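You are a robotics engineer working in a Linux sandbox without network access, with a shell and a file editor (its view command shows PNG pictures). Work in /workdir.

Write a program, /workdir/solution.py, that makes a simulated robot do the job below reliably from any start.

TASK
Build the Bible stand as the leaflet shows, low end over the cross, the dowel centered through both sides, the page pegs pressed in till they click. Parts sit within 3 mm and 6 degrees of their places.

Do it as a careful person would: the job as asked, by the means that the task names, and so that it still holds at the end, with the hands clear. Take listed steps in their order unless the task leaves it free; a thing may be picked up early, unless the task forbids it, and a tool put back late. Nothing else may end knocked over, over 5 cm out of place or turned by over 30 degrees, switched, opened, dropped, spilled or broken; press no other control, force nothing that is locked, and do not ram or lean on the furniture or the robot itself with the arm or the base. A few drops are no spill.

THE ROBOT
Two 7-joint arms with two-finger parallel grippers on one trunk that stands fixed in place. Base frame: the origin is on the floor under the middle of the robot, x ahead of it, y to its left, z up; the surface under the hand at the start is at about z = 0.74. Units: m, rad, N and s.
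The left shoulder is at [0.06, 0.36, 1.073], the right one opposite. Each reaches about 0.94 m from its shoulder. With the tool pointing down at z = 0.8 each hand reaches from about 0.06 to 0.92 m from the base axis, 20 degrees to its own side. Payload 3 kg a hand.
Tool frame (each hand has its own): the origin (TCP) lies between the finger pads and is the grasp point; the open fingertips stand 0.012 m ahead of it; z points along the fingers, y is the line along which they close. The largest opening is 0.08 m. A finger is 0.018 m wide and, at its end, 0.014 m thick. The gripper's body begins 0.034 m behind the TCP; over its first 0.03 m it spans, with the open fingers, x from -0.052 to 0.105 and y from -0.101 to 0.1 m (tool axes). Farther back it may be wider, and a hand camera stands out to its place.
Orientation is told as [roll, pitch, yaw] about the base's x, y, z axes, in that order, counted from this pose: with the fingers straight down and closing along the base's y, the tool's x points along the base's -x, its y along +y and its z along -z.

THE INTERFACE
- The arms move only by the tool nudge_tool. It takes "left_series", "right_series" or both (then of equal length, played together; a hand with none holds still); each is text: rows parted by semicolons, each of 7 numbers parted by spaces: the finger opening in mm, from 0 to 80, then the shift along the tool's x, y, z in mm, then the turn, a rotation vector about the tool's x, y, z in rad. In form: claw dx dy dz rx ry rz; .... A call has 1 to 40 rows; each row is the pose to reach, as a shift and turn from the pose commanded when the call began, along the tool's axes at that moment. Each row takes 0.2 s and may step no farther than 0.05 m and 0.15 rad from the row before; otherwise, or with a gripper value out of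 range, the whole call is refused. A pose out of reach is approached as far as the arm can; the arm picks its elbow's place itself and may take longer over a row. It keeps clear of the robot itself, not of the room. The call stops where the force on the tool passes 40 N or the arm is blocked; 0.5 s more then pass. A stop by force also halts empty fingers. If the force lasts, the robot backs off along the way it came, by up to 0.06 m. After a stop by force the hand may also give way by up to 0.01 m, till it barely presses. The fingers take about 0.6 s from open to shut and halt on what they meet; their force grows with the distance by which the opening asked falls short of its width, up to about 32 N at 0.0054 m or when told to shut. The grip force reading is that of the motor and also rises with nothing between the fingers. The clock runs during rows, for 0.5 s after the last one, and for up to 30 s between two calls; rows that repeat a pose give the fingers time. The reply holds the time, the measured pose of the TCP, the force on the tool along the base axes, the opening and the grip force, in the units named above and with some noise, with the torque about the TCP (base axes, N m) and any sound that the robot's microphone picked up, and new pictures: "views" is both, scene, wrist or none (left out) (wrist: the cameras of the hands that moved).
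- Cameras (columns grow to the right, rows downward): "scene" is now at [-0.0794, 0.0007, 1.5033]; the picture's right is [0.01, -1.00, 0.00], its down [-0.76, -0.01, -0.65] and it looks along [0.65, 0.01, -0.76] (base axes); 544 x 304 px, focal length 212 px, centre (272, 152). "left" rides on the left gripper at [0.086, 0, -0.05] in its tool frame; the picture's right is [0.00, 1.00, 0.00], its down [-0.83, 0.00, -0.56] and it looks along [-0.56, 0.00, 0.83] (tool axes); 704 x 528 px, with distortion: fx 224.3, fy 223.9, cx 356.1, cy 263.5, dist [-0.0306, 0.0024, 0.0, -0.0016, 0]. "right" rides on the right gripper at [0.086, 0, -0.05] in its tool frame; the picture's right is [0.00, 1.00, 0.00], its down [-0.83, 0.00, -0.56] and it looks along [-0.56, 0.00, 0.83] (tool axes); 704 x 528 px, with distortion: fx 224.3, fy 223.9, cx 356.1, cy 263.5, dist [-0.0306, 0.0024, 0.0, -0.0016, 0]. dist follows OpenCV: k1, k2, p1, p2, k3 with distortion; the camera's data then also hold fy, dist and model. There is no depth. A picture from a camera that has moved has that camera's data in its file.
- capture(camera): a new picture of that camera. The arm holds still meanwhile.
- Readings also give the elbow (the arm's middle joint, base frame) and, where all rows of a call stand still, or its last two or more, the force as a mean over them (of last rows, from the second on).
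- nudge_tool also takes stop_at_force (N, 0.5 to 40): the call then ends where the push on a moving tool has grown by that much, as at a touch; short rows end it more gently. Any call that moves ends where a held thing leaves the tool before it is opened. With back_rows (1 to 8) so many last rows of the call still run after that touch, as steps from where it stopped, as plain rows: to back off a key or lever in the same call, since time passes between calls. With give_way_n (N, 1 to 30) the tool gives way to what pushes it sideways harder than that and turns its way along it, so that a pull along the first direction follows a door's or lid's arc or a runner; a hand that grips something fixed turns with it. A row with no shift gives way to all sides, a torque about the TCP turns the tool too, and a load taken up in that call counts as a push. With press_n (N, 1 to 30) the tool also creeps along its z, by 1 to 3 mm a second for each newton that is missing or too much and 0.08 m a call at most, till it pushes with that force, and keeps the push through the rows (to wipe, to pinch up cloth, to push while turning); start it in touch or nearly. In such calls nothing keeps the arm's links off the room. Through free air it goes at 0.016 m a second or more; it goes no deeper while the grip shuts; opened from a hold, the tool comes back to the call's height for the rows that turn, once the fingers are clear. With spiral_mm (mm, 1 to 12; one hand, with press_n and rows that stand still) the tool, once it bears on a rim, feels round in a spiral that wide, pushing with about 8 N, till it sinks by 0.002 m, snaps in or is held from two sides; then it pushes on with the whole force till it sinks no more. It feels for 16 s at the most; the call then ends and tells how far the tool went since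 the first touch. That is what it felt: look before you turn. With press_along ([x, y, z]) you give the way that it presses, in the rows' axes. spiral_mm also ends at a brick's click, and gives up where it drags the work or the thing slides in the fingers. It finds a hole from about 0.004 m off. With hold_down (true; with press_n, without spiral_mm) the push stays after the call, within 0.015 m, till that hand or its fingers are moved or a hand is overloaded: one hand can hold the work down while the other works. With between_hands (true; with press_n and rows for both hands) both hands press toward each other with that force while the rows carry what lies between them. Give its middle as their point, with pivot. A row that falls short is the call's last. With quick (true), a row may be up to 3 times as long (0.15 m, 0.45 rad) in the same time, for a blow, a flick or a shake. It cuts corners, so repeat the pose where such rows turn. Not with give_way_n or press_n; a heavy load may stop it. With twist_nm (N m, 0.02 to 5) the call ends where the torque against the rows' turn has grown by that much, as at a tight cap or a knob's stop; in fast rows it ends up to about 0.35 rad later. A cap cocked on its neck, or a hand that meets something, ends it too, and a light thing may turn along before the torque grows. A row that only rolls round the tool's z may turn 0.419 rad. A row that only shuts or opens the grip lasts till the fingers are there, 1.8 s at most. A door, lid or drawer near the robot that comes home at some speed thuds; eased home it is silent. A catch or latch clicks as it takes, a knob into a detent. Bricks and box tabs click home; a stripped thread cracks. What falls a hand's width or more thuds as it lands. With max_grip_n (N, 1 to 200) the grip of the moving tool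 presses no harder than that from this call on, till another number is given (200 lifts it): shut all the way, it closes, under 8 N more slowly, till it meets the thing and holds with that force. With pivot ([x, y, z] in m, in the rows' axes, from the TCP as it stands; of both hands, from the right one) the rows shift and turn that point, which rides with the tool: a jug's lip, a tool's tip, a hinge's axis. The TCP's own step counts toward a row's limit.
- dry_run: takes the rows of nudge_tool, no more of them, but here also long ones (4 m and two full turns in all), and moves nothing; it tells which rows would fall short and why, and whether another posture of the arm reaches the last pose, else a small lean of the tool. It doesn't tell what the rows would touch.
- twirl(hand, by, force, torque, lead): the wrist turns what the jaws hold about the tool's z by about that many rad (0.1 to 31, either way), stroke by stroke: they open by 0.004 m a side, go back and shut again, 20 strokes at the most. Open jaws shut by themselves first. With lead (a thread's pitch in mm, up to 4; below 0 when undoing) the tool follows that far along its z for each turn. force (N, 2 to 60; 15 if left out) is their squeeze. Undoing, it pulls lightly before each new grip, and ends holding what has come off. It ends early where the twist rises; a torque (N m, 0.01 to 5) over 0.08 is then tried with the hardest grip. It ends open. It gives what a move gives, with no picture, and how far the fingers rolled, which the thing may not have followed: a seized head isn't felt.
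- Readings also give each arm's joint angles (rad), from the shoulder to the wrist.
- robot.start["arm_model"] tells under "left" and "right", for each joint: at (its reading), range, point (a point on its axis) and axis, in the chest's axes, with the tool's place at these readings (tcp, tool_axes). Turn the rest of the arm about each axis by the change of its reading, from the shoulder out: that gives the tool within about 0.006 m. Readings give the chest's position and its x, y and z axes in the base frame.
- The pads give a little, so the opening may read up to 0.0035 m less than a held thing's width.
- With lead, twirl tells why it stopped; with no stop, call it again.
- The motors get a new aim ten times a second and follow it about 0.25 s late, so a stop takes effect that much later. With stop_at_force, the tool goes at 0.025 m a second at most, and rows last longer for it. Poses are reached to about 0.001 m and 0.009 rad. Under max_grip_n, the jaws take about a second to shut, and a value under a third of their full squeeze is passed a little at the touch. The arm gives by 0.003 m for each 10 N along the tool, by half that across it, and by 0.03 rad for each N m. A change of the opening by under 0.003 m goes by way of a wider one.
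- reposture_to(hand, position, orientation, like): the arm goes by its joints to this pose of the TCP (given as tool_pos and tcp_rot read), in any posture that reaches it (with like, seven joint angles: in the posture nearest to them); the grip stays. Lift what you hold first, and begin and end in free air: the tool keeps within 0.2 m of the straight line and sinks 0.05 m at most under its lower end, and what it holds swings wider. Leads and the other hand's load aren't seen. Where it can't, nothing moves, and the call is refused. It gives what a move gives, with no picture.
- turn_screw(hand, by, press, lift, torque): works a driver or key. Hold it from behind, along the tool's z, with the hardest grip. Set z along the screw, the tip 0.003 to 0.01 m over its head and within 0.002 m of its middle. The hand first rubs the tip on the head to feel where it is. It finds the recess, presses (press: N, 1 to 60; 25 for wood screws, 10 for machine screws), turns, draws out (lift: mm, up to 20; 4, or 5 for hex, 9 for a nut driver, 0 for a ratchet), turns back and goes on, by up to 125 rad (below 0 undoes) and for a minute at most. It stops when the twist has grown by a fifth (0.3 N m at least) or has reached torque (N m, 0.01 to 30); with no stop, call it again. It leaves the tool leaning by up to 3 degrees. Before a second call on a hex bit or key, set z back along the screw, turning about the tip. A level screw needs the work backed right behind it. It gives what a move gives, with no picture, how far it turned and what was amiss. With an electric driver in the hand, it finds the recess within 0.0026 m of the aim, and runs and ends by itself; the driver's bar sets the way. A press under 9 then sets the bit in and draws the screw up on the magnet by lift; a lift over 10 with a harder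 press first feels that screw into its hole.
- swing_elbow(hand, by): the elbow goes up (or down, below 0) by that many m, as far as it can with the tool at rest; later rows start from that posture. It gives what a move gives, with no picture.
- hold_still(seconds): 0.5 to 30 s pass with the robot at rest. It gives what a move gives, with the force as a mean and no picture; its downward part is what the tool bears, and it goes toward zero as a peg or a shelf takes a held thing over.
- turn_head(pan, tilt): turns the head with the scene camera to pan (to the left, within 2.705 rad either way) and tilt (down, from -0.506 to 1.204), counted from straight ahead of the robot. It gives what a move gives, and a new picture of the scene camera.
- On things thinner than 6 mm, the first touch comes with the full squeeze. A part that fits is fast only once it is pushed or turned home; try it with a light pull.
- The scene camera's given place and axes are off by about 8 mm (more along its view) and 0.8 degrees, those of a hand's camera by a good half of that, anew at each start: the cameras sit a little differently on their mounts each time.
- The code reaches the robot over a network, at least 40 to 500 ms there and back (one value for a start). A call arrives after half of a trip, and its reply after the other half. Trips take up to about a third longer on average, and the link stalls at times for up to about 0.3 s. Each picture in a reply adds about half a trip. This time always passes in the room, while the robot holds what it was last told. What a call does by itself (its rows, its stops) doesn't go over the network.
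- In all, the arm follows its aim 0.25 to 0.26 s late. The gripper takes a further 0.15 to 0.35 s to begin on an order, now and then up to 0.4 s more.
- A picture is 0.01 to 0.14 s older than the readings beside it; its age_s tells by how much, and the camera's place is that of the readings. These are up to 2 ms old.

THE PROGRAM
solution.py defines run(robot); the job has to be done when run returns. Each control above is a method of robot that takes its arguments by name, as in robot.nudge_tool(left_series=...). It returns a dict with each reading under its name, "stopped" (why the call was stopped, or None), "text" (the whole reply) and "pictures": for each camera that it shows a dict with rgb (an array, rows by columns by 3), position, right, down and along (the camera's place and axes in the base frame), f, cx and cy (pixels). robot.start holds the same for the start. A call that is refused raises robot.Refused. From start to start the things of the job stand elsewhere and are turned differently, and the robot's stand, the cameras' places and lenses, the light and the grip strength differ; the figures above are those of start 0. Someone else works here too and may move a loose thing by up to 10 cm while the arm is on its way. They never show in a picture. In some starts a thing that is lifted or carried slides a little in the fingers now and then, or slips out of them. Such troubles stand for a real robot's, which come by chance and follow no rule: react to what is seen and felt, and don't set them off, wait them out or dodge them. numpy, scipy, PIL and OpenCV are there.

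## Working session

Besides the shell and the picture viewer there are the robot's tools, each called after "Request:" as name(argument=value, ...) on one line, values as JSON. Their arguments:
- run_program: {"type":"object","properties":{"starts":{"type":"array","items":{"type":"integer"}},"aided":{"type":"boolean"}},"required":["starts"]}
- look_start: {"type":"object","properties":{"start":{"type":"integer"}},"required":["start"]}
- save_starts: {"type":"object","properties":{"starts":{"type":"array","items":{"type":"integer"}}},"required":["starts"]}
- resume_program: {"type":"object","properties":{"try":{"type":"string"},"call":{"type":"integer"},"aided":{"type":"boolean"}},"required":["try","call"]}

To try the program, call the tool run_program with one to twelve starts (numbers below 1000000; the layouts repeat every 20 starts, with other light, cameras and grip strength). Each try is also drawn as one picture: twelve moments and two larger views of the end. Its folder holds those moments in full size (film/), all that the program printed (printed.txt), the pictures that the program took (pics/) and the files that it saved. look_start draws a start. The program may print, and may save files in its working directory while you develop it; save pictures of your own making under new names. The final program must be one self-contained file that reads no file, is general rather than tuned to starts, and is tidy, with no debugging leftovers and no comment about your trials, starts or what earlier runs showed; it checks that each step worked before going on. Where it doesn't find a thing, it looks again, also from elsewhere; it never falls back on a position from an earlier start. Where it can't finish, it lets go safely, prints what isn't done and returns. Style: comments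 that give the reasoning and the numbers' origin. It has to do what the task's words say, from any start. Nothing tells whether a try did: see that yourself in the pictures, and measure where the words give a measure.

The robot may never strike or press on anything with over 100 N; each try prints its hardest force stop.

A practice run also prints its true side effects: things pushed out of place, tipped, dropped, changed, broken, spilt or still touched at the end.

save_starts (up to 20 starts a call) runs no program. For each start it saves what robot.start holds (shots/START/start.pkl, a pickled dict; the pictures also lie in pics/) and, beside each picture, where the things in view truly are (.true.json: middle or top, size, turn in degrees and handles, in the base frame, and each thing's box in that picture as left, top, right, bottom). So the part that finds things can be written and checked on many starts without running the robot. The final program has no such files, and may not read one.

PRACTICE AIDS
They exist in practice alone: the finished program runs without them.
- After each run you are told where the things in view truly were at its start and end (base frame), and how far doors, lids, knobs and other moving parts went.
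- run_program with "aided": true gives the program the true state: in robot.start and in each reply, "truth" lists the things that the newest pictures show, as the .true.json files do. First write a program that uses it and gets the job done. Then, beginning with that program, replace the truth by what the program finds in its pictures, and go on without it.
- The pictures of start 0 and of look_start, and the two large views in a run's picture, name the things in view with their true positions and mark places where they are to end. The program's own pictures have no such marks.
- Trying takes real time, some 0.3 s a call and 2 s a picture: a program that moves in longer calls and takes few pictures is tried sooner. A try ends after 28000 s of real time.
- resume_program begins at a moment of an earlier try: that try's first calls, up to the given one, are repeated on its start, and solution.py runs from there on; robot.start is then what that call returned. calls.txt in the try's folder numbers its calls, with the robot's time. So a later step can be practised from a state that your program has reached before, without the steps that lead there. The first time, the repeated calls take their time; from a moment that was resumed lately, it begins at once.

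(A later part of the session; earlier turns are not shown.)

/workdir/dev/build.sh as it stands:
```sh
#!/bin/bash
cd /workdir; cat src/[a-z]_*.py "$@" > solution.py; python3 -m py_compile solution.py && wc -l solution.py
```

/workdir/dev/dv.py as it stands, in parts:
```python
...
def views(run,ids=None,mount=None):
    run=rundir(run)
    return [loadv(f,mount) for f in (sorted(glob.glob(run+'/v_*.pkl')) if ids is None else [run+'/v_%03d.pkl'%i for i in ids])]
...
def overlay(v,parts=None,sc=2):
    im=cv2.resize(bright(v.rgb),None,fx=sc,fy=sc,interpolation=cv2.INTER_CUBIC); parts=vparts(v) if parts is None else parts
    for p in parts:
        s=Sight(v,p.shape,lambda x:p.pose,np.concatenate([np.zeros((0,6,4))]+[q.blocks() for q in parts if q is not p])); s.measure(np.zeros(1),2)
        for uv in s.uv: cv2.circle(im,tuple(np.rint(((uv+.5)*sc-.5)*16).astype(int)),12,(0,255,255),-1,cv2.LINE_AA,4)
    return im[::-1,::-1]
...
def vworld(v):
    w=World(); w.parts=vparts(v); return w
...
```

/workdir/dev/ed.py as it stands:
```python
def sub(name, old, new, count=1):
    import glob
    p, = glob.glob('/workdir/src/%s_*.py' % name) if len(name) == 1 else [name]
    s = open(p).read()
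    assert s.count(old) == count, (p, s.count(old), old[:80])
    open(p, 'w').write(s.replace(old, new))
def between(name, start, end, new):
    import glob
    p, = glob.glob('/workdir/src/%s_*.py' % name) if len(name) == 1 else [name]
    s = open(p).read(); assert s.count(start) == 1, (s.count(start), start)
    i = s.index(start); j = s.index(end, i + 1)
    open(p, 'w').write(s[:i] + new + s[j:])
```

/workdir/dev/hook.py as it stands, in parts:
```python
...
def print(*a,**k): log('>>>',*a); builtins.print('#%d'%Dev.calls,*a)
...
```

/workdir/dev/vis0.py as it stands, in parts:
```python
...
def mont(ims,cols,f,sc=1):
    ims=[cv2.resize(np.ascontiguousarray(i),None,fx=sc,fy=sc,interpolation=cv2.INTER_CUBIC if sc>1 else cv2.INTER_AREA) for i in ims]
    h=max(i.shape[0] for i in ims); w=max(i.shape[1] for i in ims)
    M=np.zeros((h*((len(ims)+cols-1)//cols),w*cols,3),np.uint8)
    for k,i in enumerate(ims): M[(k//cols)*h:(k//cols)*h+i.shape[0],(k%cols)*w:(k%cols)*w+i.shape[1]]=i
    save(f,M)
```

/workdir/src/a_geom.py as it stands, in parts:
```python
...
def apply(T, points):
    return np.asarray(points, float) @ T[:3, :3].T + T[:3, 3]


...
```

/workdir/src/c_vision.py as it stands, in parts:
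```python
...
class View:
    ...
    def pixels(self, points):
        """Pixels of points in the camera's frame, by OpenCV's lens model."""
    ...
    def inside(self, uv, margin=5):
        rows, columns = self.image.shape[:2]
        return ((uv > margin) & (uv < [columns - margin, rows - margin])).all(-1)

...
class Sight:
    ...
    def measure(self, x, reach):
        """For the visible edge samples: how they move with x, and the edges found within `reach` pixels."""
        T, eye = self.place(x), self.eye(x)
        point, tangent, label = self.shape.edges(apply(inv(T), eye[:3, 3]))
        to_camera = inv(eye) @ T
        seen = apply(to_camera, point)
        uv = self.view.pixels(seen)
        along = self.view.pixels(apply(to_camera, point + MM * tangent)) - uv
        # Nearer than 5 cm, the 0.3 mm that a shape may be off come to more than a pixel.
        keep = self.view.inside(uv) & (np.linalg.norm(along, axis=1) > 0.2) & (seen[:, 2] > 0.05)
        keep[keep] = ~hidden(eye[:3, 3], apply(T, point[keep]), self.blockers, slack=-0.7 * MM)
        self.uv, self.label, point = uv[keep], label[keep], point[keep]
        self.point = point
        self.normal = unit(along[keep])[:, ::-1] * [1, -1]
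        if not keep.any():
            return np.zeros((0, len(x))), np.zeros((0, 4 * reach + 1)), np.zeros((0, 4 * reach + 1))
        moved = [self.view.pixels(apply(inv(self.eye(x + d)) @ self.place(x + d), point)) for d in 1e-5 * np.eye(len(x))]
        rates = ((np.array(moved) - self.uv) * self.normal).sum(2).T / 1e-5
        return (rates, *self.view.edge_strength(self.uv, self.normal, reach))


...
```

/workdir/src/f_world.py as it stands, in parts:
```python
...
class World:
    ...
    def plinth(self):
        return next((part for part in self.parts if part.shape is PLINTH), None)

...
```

```bash
cd /workdir && cat runs/017_start0/log.txt | grep -v "truth err" | cut -c1-200 | head -70; echo; cat runs/018_start3/log.txt | grep -v "truth err" | cut -c1-230 | head -70
```

```text
resumed (14, 0, 86)
== dowel  (call 89, t=188) wall 6 cpu 1
  pick 0.3s right dowel tcp [498.43  -5.46 763.43] ypr [90.8   0.17 -1.15] held at [ -7.2   0.  -80. ] cost 0.0 open 22 crowd 0.0
  locate #92 dowel+0 v[31] sup 0.73/0.73 n 136 x [-0.08  0.16 -0.02] [0.01 0.   0.15] seat [  2.63 177.67  83.45] [-0.26  0.15 10.85]
  locate #94 dowel+0 v[31, 32] sup 0.73/0.73 n 271 x [ 0.05  0.43 -0.04] [0.   0.   0.01] seat [  2.68 177.63  83.88] [-0.26  0.14 10.85]
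    settle #95 calls=1 miss [ 0.39 -0.4  -0.54] [-1.   -0.55  2.51]
    slide #96 right asked [  0.21   0.33 -29.45] went [ -0.7  -1.2 -29.4] stop False F [ 0.03  0.15 -0.21] w 21.6
    settle #97 calls=1 miss [ 0.09 -0.43  0.05] [-1.   -0.55  2.51]
    fingers #98 right 0 w 8.7 F [-0.16  0.08 -0.23]
    slide #99 right asked [ 0.  0. 30.] went [ 0.3  0.5 30.1] stop False F [-0.23  0.23 -0.04] w 8.7
    carried #101 right at 0.90
  locate #106 plinth+2 v[33, 34, 35] sup 0.79/0.79 n 1547 x [ 0.07 -0.43 -0.  ] [-0.    0.   -0.02] at [635.67  -7.46 762.  ] [-0.    0.    0.66]
  locate #106 dowel+0 v[33, 34, 35] sup 0.78/0.78/0.78 n 212 x [ 0.69  0.13 -0.58] [-0.02  0.16 -0.02] seat [  -1.33    0.56 -174.68] [ 0.06  0.17 -0.07]
    settle #112 calls=6 miss [-0.53  0.5  -0.46] [1.28 5.   0.69]
    slide #113 right asked [-0.11  9.49  0.  ] went [0.  8.6 0.1] stop False F [ 0.04  0.1  -0.14] w 8.7
  locate #118 plinth+2 v[36, 37, 38] sup 0.80/0.80 n 1535 x [ 0.05 -0.06 -0.  ] [-0.    0.    0.02] at [635.72  -7.52 762.  ] [-0.    0.    0.67]
  locate #118 dowel+0 v[36, 37, 38] sup 0.79/0.79/0.79 n 179 x [-0.24 -0.1  -0.02] [0.01 0.07 0.09] seat [  -0.06    0.31 -152.53] [ 0.09  0.35 -0.08]
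    slide #119 right asked [-0.66 60.    0.  ] went [-0.4 60.5  0.3] stop False F [ 0.08  0.28 -0.06] w 8.7
  locate #124 plinth+2 v[39, 40, 41] sup 0.78/0.78 n 1608 x [-0.21  0.3  -0.  ] [ 0.    0.   -0.02] at [635.51  -7.22 762.  ] [-0.    0.    0.65]
  locate #124 dowel+0 v[39, 40, 41] sup 0.84/0.84/0.84 n 199 x [-0.03  0.16  0.04] [-0.02 -0.23 -0.01] seat [ -0.52  -0.12 -92.21] [-0.01  0.1  -0.07]
    slide #125 right asked [-0.44 46.21  0.  ] went [-1.  46.6  0.1] stop False F [0.51 0.04 0.14] w 8.7
  locate #130 plinth+2 v[42, 43, 44] sup 0.79/0.79 n 1499 x [-0.18 -0.1  -0.  ] [-0.    0.   -0.04] at [635.33  -7.33 762.  ] [-0.    0.    0.61]
  locate #130 dowel+0 v[42, 43, 44] sup 0.86/0.86/0.86 n 157 x [-0.38  0.04  0.86] [-0.01 -0.44  0.03] seat [ -0.43   0.19 -45.02] [-0.06 -0.36 -0.06]
    fingers #131 right 19 w 18.9 F [-0.13 -0.2  -0.07]
  locate #137 plinth+2 v[45, 46, 47] sup 0.78/0.78 n 1578 x [ 0.3 -0.1 -0. ] [-0.    0.    0.07] at [635.63  -7.43 762.  ] [-0.    0.    0.67]
  locate #137 dowel+0 v[45, 46, 47] sup 0.40/0.84 n 195 x [ 0.04 -0.26  0.1 ] [-1.39  6.35  0.  ] seat [  1.75   0.77 -44.93] [-1.39  6.   -0.13]
    settle #140 calls=2 miss [ 0.44  0.44 -0.88] [ 0.51 -3.65 -0.43]
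    slide #141 right asked [  5.86  -3.52 -28.29] went [  5.6  -3.1 -27.9] stop False F [-0.25 -0.03  0.23] w 22.1
    settle #146 calls=5 miss [-0.36  0.22 -0.41] [ 0.51 -3.65 -0.43]
    fingers #147 right 0 w 8.4 F [0.55 0.17 0.26]
  locate #152 plinth+2 v[48, 49, 50] sup 0.78/0.78 n 1011 x [-0.12  0.12  0.  ] [-0.   -0.    0.01] at [635.51  -7.31 762.  ] [-0.    0.    0.68]
  locate #152 dowel+0 v[48, 49, 50] sup 0.86/0.86/0.86 n 107 x [-0.25 -0.08  0.08] [ 0.01  0.35 -0.04] seat [  2.09   0.86 -44.58] [-1.58  6.12 -0.2 ]
    settle #157 calls=5 miss [ 0.37 -0.46 -0.34] [-3.33  4.56  1.52]
    slide #158 right asked [-0.09 10.46  0.  ] went [-0.3 10.2  0.2] stop False F [ 0.43 -0.23 -0.12] w 8.4
  locate #163 plinth+2 v[51, 52, 53] sup 0.72/0.72 n 1114 x [ 0.29  1.46 -0.  ] [ 0.   -0.    0.44] at [635.79  -5.84 762.  ] [-0.    0.    1.13]
  locate #163 dowel+0 v[51, 52, 53] sup 0.93/0.94/0.79 n 71 x [ 1.17 -0.2   0.01] [ 0.01 -0.1  -0.19] seat [ -0.26   0.28 -25.34] [0.39 0.26 0.18]
    slide #164 right asked [-0.1   6.41  0.  ] went [-0.4  6.2  0.1] stop False F [ 1.74 -0.87  0.35] w 8.4
  locate #169 plinth+2 v[54, 55, 56] sup 0.72/0.72 n 1082 x [-0.    0.19 -0.  ] [-0.   -0.    0.02] at [635.78  -5.65 762.  ] [-0.    0.    1.15]
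  locate #169 dowel+0 v[54, 55, 56] sup 0.92/0.92/0.92 n 79 x [ 0.07 -0.13 -0.11] [0.01 0.03 0.03] seat [ -0.55   0.45 -19.56] [0.32 0.27 0.17]
    fingers #170 right 18 w 18.6 F [ 0.3  -0.08  0.16]
  locate #176 plinth+2 v[57, 58, 59] sup 0.73/0.73 n 1358 x [ 0.1  -0.24 -0.  ] [-0.   -0.    0.04] at [635.88  -5.89 762.  ] [-0.    0.    1.19]
  locate #176 dowel+0 v[57, 58, 59] sup 0.87/0.88 n 160 x [ 0.26 -0.18 -0.17] [-0.22 -0.14  0.  ] seat [ -0.38   0.37 -19.39] [0.02 0.11 0.17]
    settle #178 calls=2 miss [ 0.06  0.05 -0.37] [-3.44 -4.24 -1.34]
    slide #179 right asked [  6.18  -0.02 -28.98] went [  6.1  -0.2 -27.8] stop False F [-0.15  0.07  0.16] w 21.7
    settle #180 calls=1 miss [-0.08 -0.08  0.18] [-3.44 -4.24 -1.34]
    fingers #181 right 0 w 8.5 F [ 0.03 -0.01 -0.02]
  locate #186 plinth+2 v[60, 61, 62] sup 0.76/0.76 n 1037 x [ 0.32  0.11 -0.  ] [-0.    0.    0.02] at [636.2   -5.77 762.  ] [-0.    0.    1.21]
  locate #186 dowel+0 v[60, 61, 62] sup 0.85/0.85/0.85 n 133 x [-0.46 -0.04  0.2 ] [ 0.   -0.    0.11] seat [ -0.21  -0.07 -19.29] [ 0.11 -0.12  0.19]
    slide #187 right asked [-0.31 19.28  0.  ] went [-0.7 19.4 -0.1] stop False F [0.22 0.04 0.  ] w 8.5
  locate #192 plinth+2 v[63, 64, 65] sup 0.77/0.77 n 1035 x [-0.54  0.04 -0.  ] [-0.    0.   -0.01] at [635.66  -5.75 762.  ] [-0.    0.    1.21]
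  locate #192 dowel+0 v[63, 64, 65] sup 0.80/0.81/0.80 n 114 x [ 0.17  0.3  -0.2 ] [-0.02  0.01  0.1 ] seat [-0.28  0.11 -0.07] [ 0.23 -0.1   0.22]
    fingers #193 right 18 w 18.7 F [-0.2  -0.15 -0.17]
  locate #199 plinth+2 v[66, 67, 68] sup 0.72/0.72 n 1389 x [ 0.26  0.04 -0.  ] [-0.   -0.    0.03] at [635.92  -5.7  762.  ] [-0.    0.    1.24]
  locate #199 dowel+0 v[66, 67, 68] sup 0.87 n 195 x [-0.04  0.26 -0.49] [-0.07 -0.1  -0.  ] seat [-0.04  0.26 -0.49] [-0.07 -0.1   0.  ]
>>> no truth t=368 wall 199 cpu 13 pics 68

resumed (14, 3, 86)
== dowel  (call 89, t=181) wall 6 cpu 1
  pick 1.2s right dowel tcp [399.2  -79.59 765.35] ypr [82.   -9.7   6.96] held at [ -8.59   0.   -82.  ] cost 5.0 open 22 crowd 0.0
  locate #92 dowel+0 v[31] sup 0.84/0.84 n 136 x [-0.13  0.01 -0.  ] [ 0.02 -0.    0.01] seat [ -1.68 195.49  78.25] [10.3  -1.03 18.79]
  locate #94 dowel+0 v[31, 32] sup 0.82/0.82 n 270 x [ 0.13  0.34 -0.04] [ 0.01 -0.    0.01] seat [ -1.61 195.35  78.58] [10.29 -1.04 18.79]
    settle #94 calls=0 miss [-0.04 -0.06 -1.12] [-3.07 -0.75 -3.57]
    slide #95 right asked [ -2.86   5.55 -28.23] went [ -2.1   4.1 -27.6] stop False F [ 0.09 -0.16  0.03] w 21.9
    settle #103 calls=8 miss [-0.04  0.65  0.13] [-3.07 -0.75 -3.57]
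    fingers #104 right 0 w 8.8 F [-0.03  0.12 -0.14]
    slide #105 right asked [ 0.  0. 30.] went [-0.8 -0.3 29.6] stop False F [-0.11  0.13  0.41] w 8.8
    carried #107 right at 0.90
  locate #112 plinth+2 v[33, 34, 35] sup 0.78/0.78 n 1564 x [ 0.28 -0.61  0.  ] [ 0.   -0.    0.03] at [568.27 -67.12 762.  ] [-0.   -0.    3.66]
  locate #112 dowel+0 v[33, 34, 35] sup 0.76/0.75/0.75 n 248 x [ 0.33 -0.12 -0.59] [ 0.01 -0.4  -0.04] seat [  -1.83   -1.77 -175.12] [-0.   -0.3  -0.21]
    settle #115 calls=3 miss [ 0.24 -0.38 -0.32] [ 4.54  2.4  -3.31]
    slide #116 right asked [-0.63 10.38  0.  ] went [-0.9 10.9  0.2] stop False F [-0.01 -0.27 -0.16] w 8.8
  locate #121 plinth+2 v[36, 37, 38] sup 0.76/0.76 n 1568 x [0.12 0.05 0.  ] [ 0.   -0.   -0.02] at [568.39 -67.06 762.  ] [-0.   -0.    3.65]
  locate #121 dowel+0 v[36, 37, 38] sup 0.80/0.80/0.80 n 213 x [ 0.29  0.06 -0.17] [ 0.01 -0.19  0.1 ] seat [  -0.5    -0.07 -151.75] [-0.07 -0.05 -0.17]
    slide #122 right asked [-3.64 59.89  0.  ] went [-3.8 59.6  0.1] stop False F [-0.2   0.2   0.02] w 8.8
  locate #127 plinth+2 v[39, 40, 41] sup 0.76/0.76 n 1561 x [ 0.03 -0.06  0.  ] [ 0.   -0.    0.04] at [568.42 -67.12 762.  ] [-0.   -0.    3.69]
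  locate #127 dowel+0 v[39, 40, 41] sup 0.83/0.84/0.84 n 192 x [-0.26  0.09  0.54] [-0.02 -0.13 -0.05] seat [ -0.35   0.28 -91.57] [-0.1  -0.18 -0.27]
    slide #128 right asked [-2.77 45.49  0.  ] went [-2.5 45.7  0. ] stop False F [-0.02 -0.01 -0.08] w 8.8
  locate #133 plinth+2 v[42, 43, 44] sup 0.75/0.75 n 1624 x [0.13 0.06 0.  ] [ 0.   -0.   -0.04] at [568.55 -67.06 762.  ] [-0.   -0.    3.65]
  locate #133 dowel+0 v[42, 43, 44] sup 0.92/0.92/0.92 n 157 x [-0.04 -0.16 -0.14] [ 0.03 -0.02  0.04] seat [ -0.49  -0.03 -45.79] [-0.08 -0.2  -0.18]
    fingers #134 right 19 w 19.1 F [ 0.02 -0.03  0.01]
  locate #140 plinth+2 v[45, 46, 47] sup 0.73/0.73 n 1684 x [-0.08  0.02 -0.  ] [ 0.   -0.    0.01] at [568.47 -67.04 762.  ] [-0.   -0.    3.66]
  locate #140 dowel+0 v[45, 46, 47] sup 0.39/0.86 n 199 x [ 0.02  0.01 -0.34] [-1.81  7.54  0.  ] seat [  2.05   0.58 -46.29] [-1.84  7.35 -0.29]
    settle #144 calls=3 miss [ 0.47 -0.36  0.02] [-3.23 -4.07  1.07]
    slide #145 right asked [  6.06  -3.08 -29.1 ] went [  5.4  -2.3 -29.2] stop False F [ 0.24 -0.18 -0.05] w 21.7
    settle #147 calls=2 miss [ 0.44 -0.12 -0.1 ] [-3.23 -4.07  1.07]
    fingers #148 right 0 w 8.9 F [ 0.03 -0.13 -0.04]
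      #149 t=282.8 nud left hand out of reach, approached as far as the arm can: row 3 (row 3: the arm would meet the other arm; short by 0.009 m and 0.052 rad)
  locate #153 plinth+2 v[48, 49, 50] sup 0.77/0.77 n 957 x [ 0.02 -0.12 -0.  ] [ 0.   -0.   -0.05] at [568.5  -67.16 762.  ] [-0.   -0.    3.61]
  locate #153 dowel+0 v[48, 49, 50] sup 0.82/0.82/0.82 n 67 x [ 0.   -0.06 -0.86] [0.   0.14 0.1 ] seat [  1.49   0.31 -46.13] [-1.71  7.26 -0.06]
    settle #156 calls=3 miss [0.48 0.56 0.23] [-1.37  0.29  1.1 ]
    slide #157 right asked [-0.58  9.46  0.  ] went [-0.7  9.2 -0.1] stop False F [-0.08  0.07  0.53] w 8.9
      #158 t=293.6 nud left hand out of reach, approached as far as the arm can: row 3 (row 3: the arm would meet the other arm; short by 0.014 m and 0.087 rad)
  locate #162 plinth+2 v[51, 52, 53] sup 0.75/0.75 n 1044 x [0.25 0.51 0.  ] [0.   0.   0.06] at [568.71 -66.64 762.  ] [-0.   -0.    3.67]
  locate #162 dowel+0 v[51, 52, 53] sup 0.79/0.73/0.79 n 29 x [ 0.   -0.02 -0.  ] [ 0.    0.06 -0.01] seat [ -0.15  -0.07 -22.79] [0.01 0.06 0.08]
    slide #163 right asked [-0.16  2.5   0.  ] went [-1.1  1.8  0.5] stop False F [-0.13  0.04  0.19] w 8.9
      #164 t=299.5 nud left hand out of reach, approached as far as the arm can: row 3 (row 3: the arm would meet the other arm; short by 0.016 m and 0.087 rad)
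  locate #168 plinth+2 v[54, 55, 56] sup 0.75/0.75 n 981 x [-0.29 -0.08  0.  ] [-0.    0.    0.08] at [568.43 -66.74 762.  ] [-0.   -0.    3.75]
  locate #168 dowel+0 v[54, 55, 56] sup 0.77/0.77/0.77 n 24 x [-0.   -0.11  0.3 ] [ 0.01  0.1  -0.15] seat [ -0.51   0.35 -20.83] [-0.05  0.18  0.07]
    fingers #169 right 19 w 19.0 F [-0.13  0.1  -0.01]
      #171 t=308.0 nud left hand out of reach, approached as far as the arm can: row 3 (row 3: the arm would meet the other arm; short by 0.009 m and 0.052 rad)
  locate #175 plinth+2 v[57, 58, 59] sup 0.70/0.70 n 1281 x [-0.02  0.08  0.  ] [ 0.   -0.   -0.01] at [568.4  -66.66 762.  ] [-0.   -0.    3.74]
  locate #175 dowel+0 v[57, 58, 59] sup 0.76/0.76 n 107 x [ 0.14 -0.21  1.16] [-0.1   0.01  0.  ] seat [ -0.35   0.2  -19.82] [-0.07  0.21  0.07]
    settle #177 calls=2 miss [-0.09  0.25 -1.09] [-1.44  3.25 -0.08]
    slide #178 right asked [  6.33   0.05 -28.26] went [  7.2  -0.3 -27.6] stop False F [ 0.04 -0.05  0.23] w 22.0
    settle #181 calls=3 miss [-0.53 -0.35 -0.24] [-1.45  3.46  0.9 ]
    fingers #182 right 0 w 8.7 F [0.01 0.1  0.53]
      #183 t=323.6 nud left hand out of reach, approached as far as the arm can: row 4 (row 4: the arm would meet the other arm; short by 0.004 m and 0.017 rad)
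  locate #187 plinth+2 v[60, 61, 62] sup 0.77/0.77 n 988 x [-0.01 -0.04  0.  ] [0.   0.   0.04] at [568.39 -66.7  762.  ] [-0.   -0.    3.78]
  locate #187 dowel+0 v[60, 61, 62] sup 0.78/0.79/0.79 n 82 x [ 0.01  0.01 -1.03] [-0.   -0.86  0.04] seat [ -0.48   0.14 -19.62] [ 0.04 -0.45  0.08]
    slide #188 right asked [-1.27 19.58  0.  ] went [-1.1 19.8  0.1] stop False F [-0.17  0.13  0.32] w 8.7
      #189 t=330.4 nud left hand out of reach, approached as far as the arm can: row 3 (row 3: the arm would meet the other arm; short by 0.011 m and 0.07 rad)
  locate #193 plinth+2 v[63, 64, 65] sup 0.74/0.74 n 1008 x [-0.25  0.08  0.  ] [0.   0.   0.01] at [568.14 -66.64 762.  ] [-0.   -0.    3.79]
  locate #193 dowel+0 v[63, 64, 65] sup 0.75/0.73/0.74 n 85 x [ 1.18 -0.09  0.76] [ 0.01  0.44 -0.18] seat [ 0.32 -0.39 -1.04] [-0.23 -0.03  0.19]
    slide #194 right asked [-0.07  1.03  0.  ] went [-0.2  0.9 -0.2] stop False F [ 0.22  0.18 -0.11] w 8.7
      #195 t=336.5 nud left hand out of reach, approached as far as the arm can: row 3 (row 3: the arm would meet the other arm; short by 0.014 m and 0.087 rad)
  locate #199 plinth+2 v[66, 67, 68] sup 0.76/0.76 n 953 x [ 0.27 -0.16  0.  ] [ 0.    0.   -0.02] at [568.42 -66.78 762.  ] [-0.   -0.    3.77]
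  locate #199 dowel+0 v[66, 67, 68] sup 0.73/0.73/0.73 n 86 x [-0.34  0.09 -0.45] [-0.01 -0.03  0.21] seat [-0.03  0.14  0.41] [-0.1  -0.08  0.14]
    fingers #200 right 19 w 19.1 F [-0.02  0.19 -0.1 ]
      #202 t=345.2 nud left hand out of reach, approached as far as the arm can: row 3 (row 3: the arm would meet the other arm; short by 0.008 m and 0.052 rad)
  locate #206 plinth+2 v[69, 70, 71] sup 0.68/0.68 n 1348 x [0.16 0.29 0.  ] [ 0.   -0.    0.05] at [568.56 -66.49 762.  ] [ 0.   -0.    3.82]
  locate #206 dowel+0 v[69, 70, 71] sup 0.79 n 173 x [-0.02  0.09 -0.3 ] [-0.04 -0.14 -0.  ] seat [-0.02  0.09 -0.3 ] [-0.04 -0.14  0.  ]
>>> no truth t=347 wall 205 cpu 15 pics 71
```

```bash
cd /workdir/dev && python3 - <<'E'
from dv import *
V=views('/workdir/runs/018_start3',[54,55,56])+views('/workdir/runs/017_start0',[54,55,56])
mont([overlay(v,sc=1) for v in V],3,'/workdir/dev/a.png')
for v in V: print(apply(inv(vworld(v).plinth.pose),v.eye[:3,3])*1e3)
E
```

```text
[-180.46  185.97  213.36]
[-147.02  218.49  230.46]
[ 26.99 -94.8   84.81]
[-266.49   75.11  157.08]
[-152.95  229.43  230.77]
[ 21.83 -94.46  91.01]
```

View /workdir/dev/a.png

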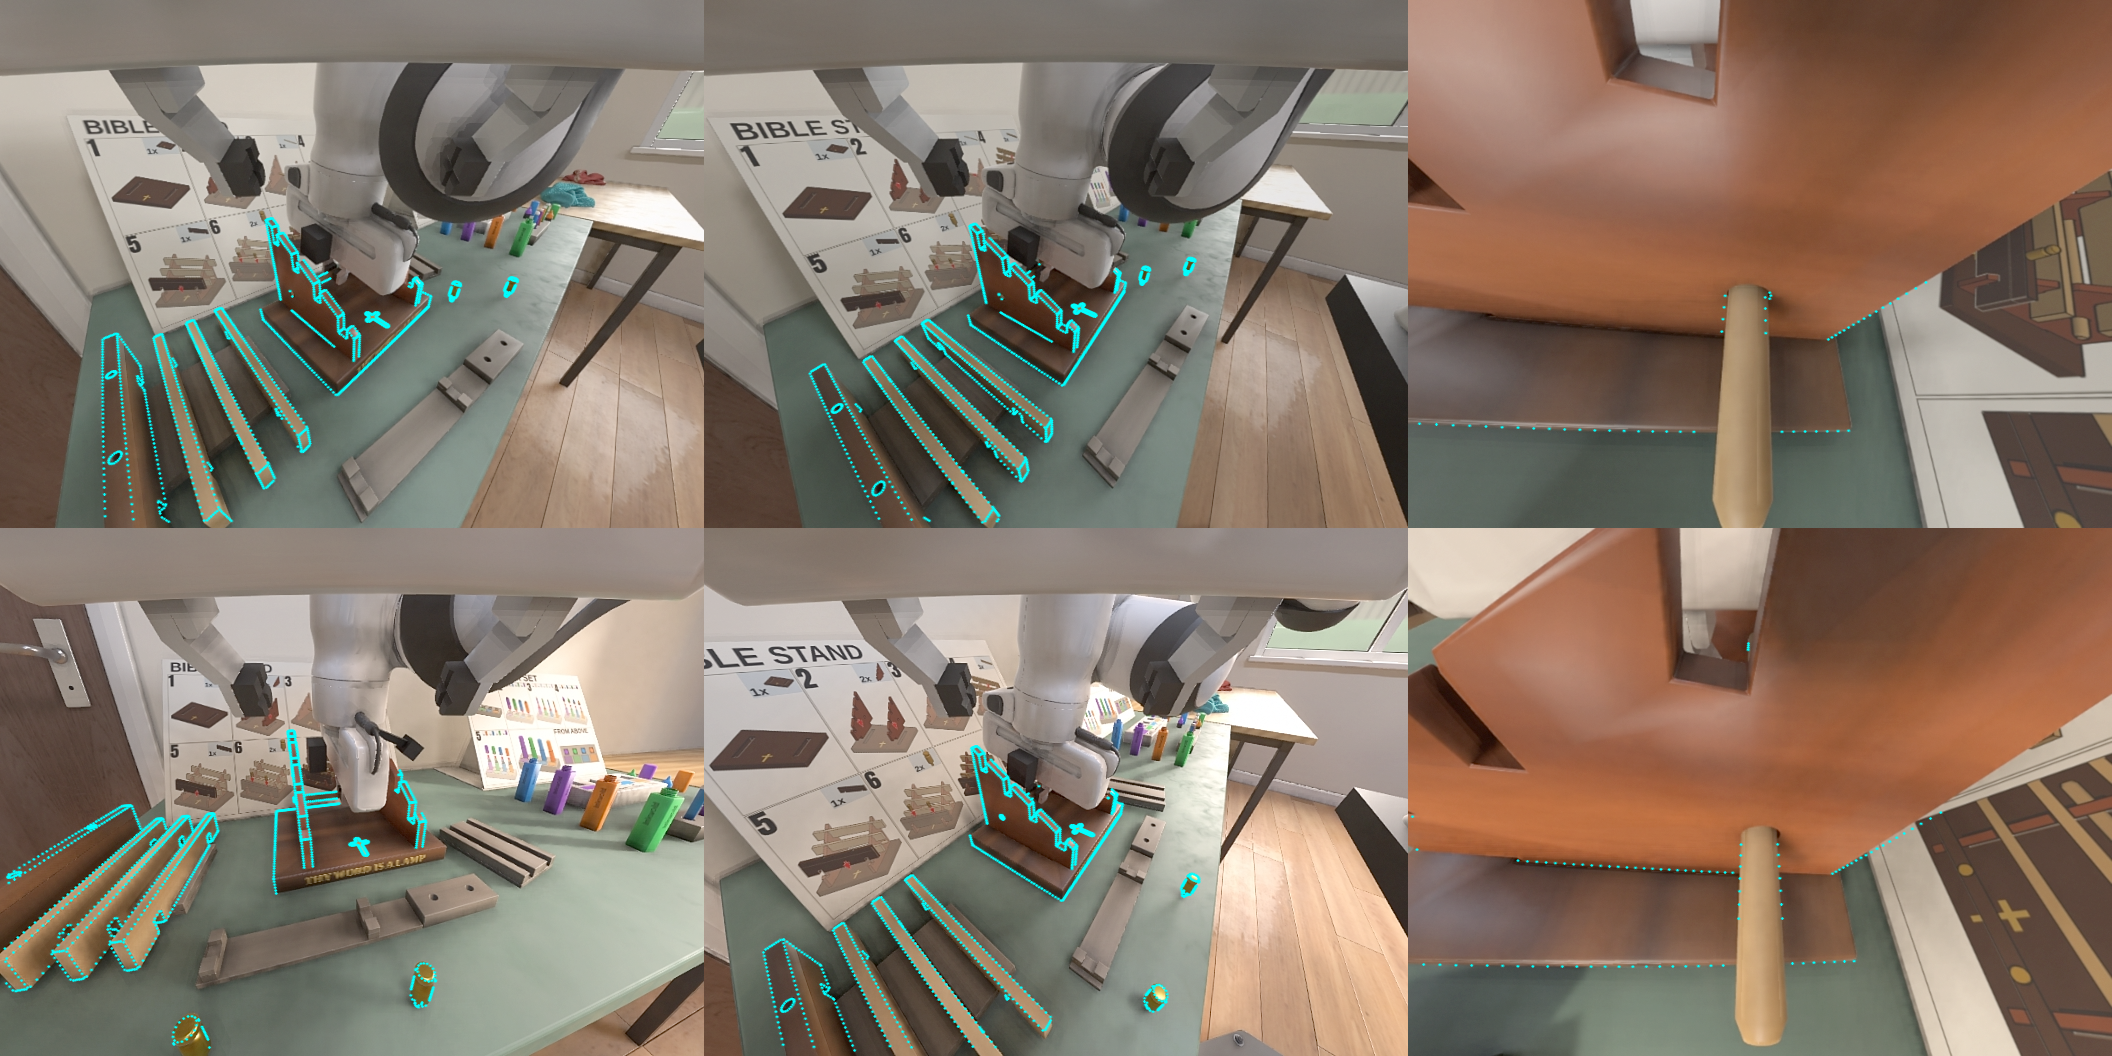

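```bash
cd /workdir/dev && python3 - <<'E'
from ed import *
sub('c','''        # Nearer than 5 cm, the 0.3 mm that a shape may be off come to more than a pixel.
        keep = self.view.inside(uv) & (np.linalg.norm(along, axis=1) > 0.2) & (seen[:, 2] > 0.05)
''','''        # Nearer than 4 cm, the 0.3 mm that a shape may be off come to 2 pixels.
        keep = self.view.inside(uv) & (np.linalg.norm(along, axis=1) > 0.2) & (np.linalg.norm(seen, axis=1) > 0.04)
''')
E
cd ..; dev/build.sh dev/hook.py; df -h /workdir | tail -1; du -sh runs
```

```text
1793 solution.py
/dev/vda        252G  3.2G   79G   4% /
1.7G	runs
```

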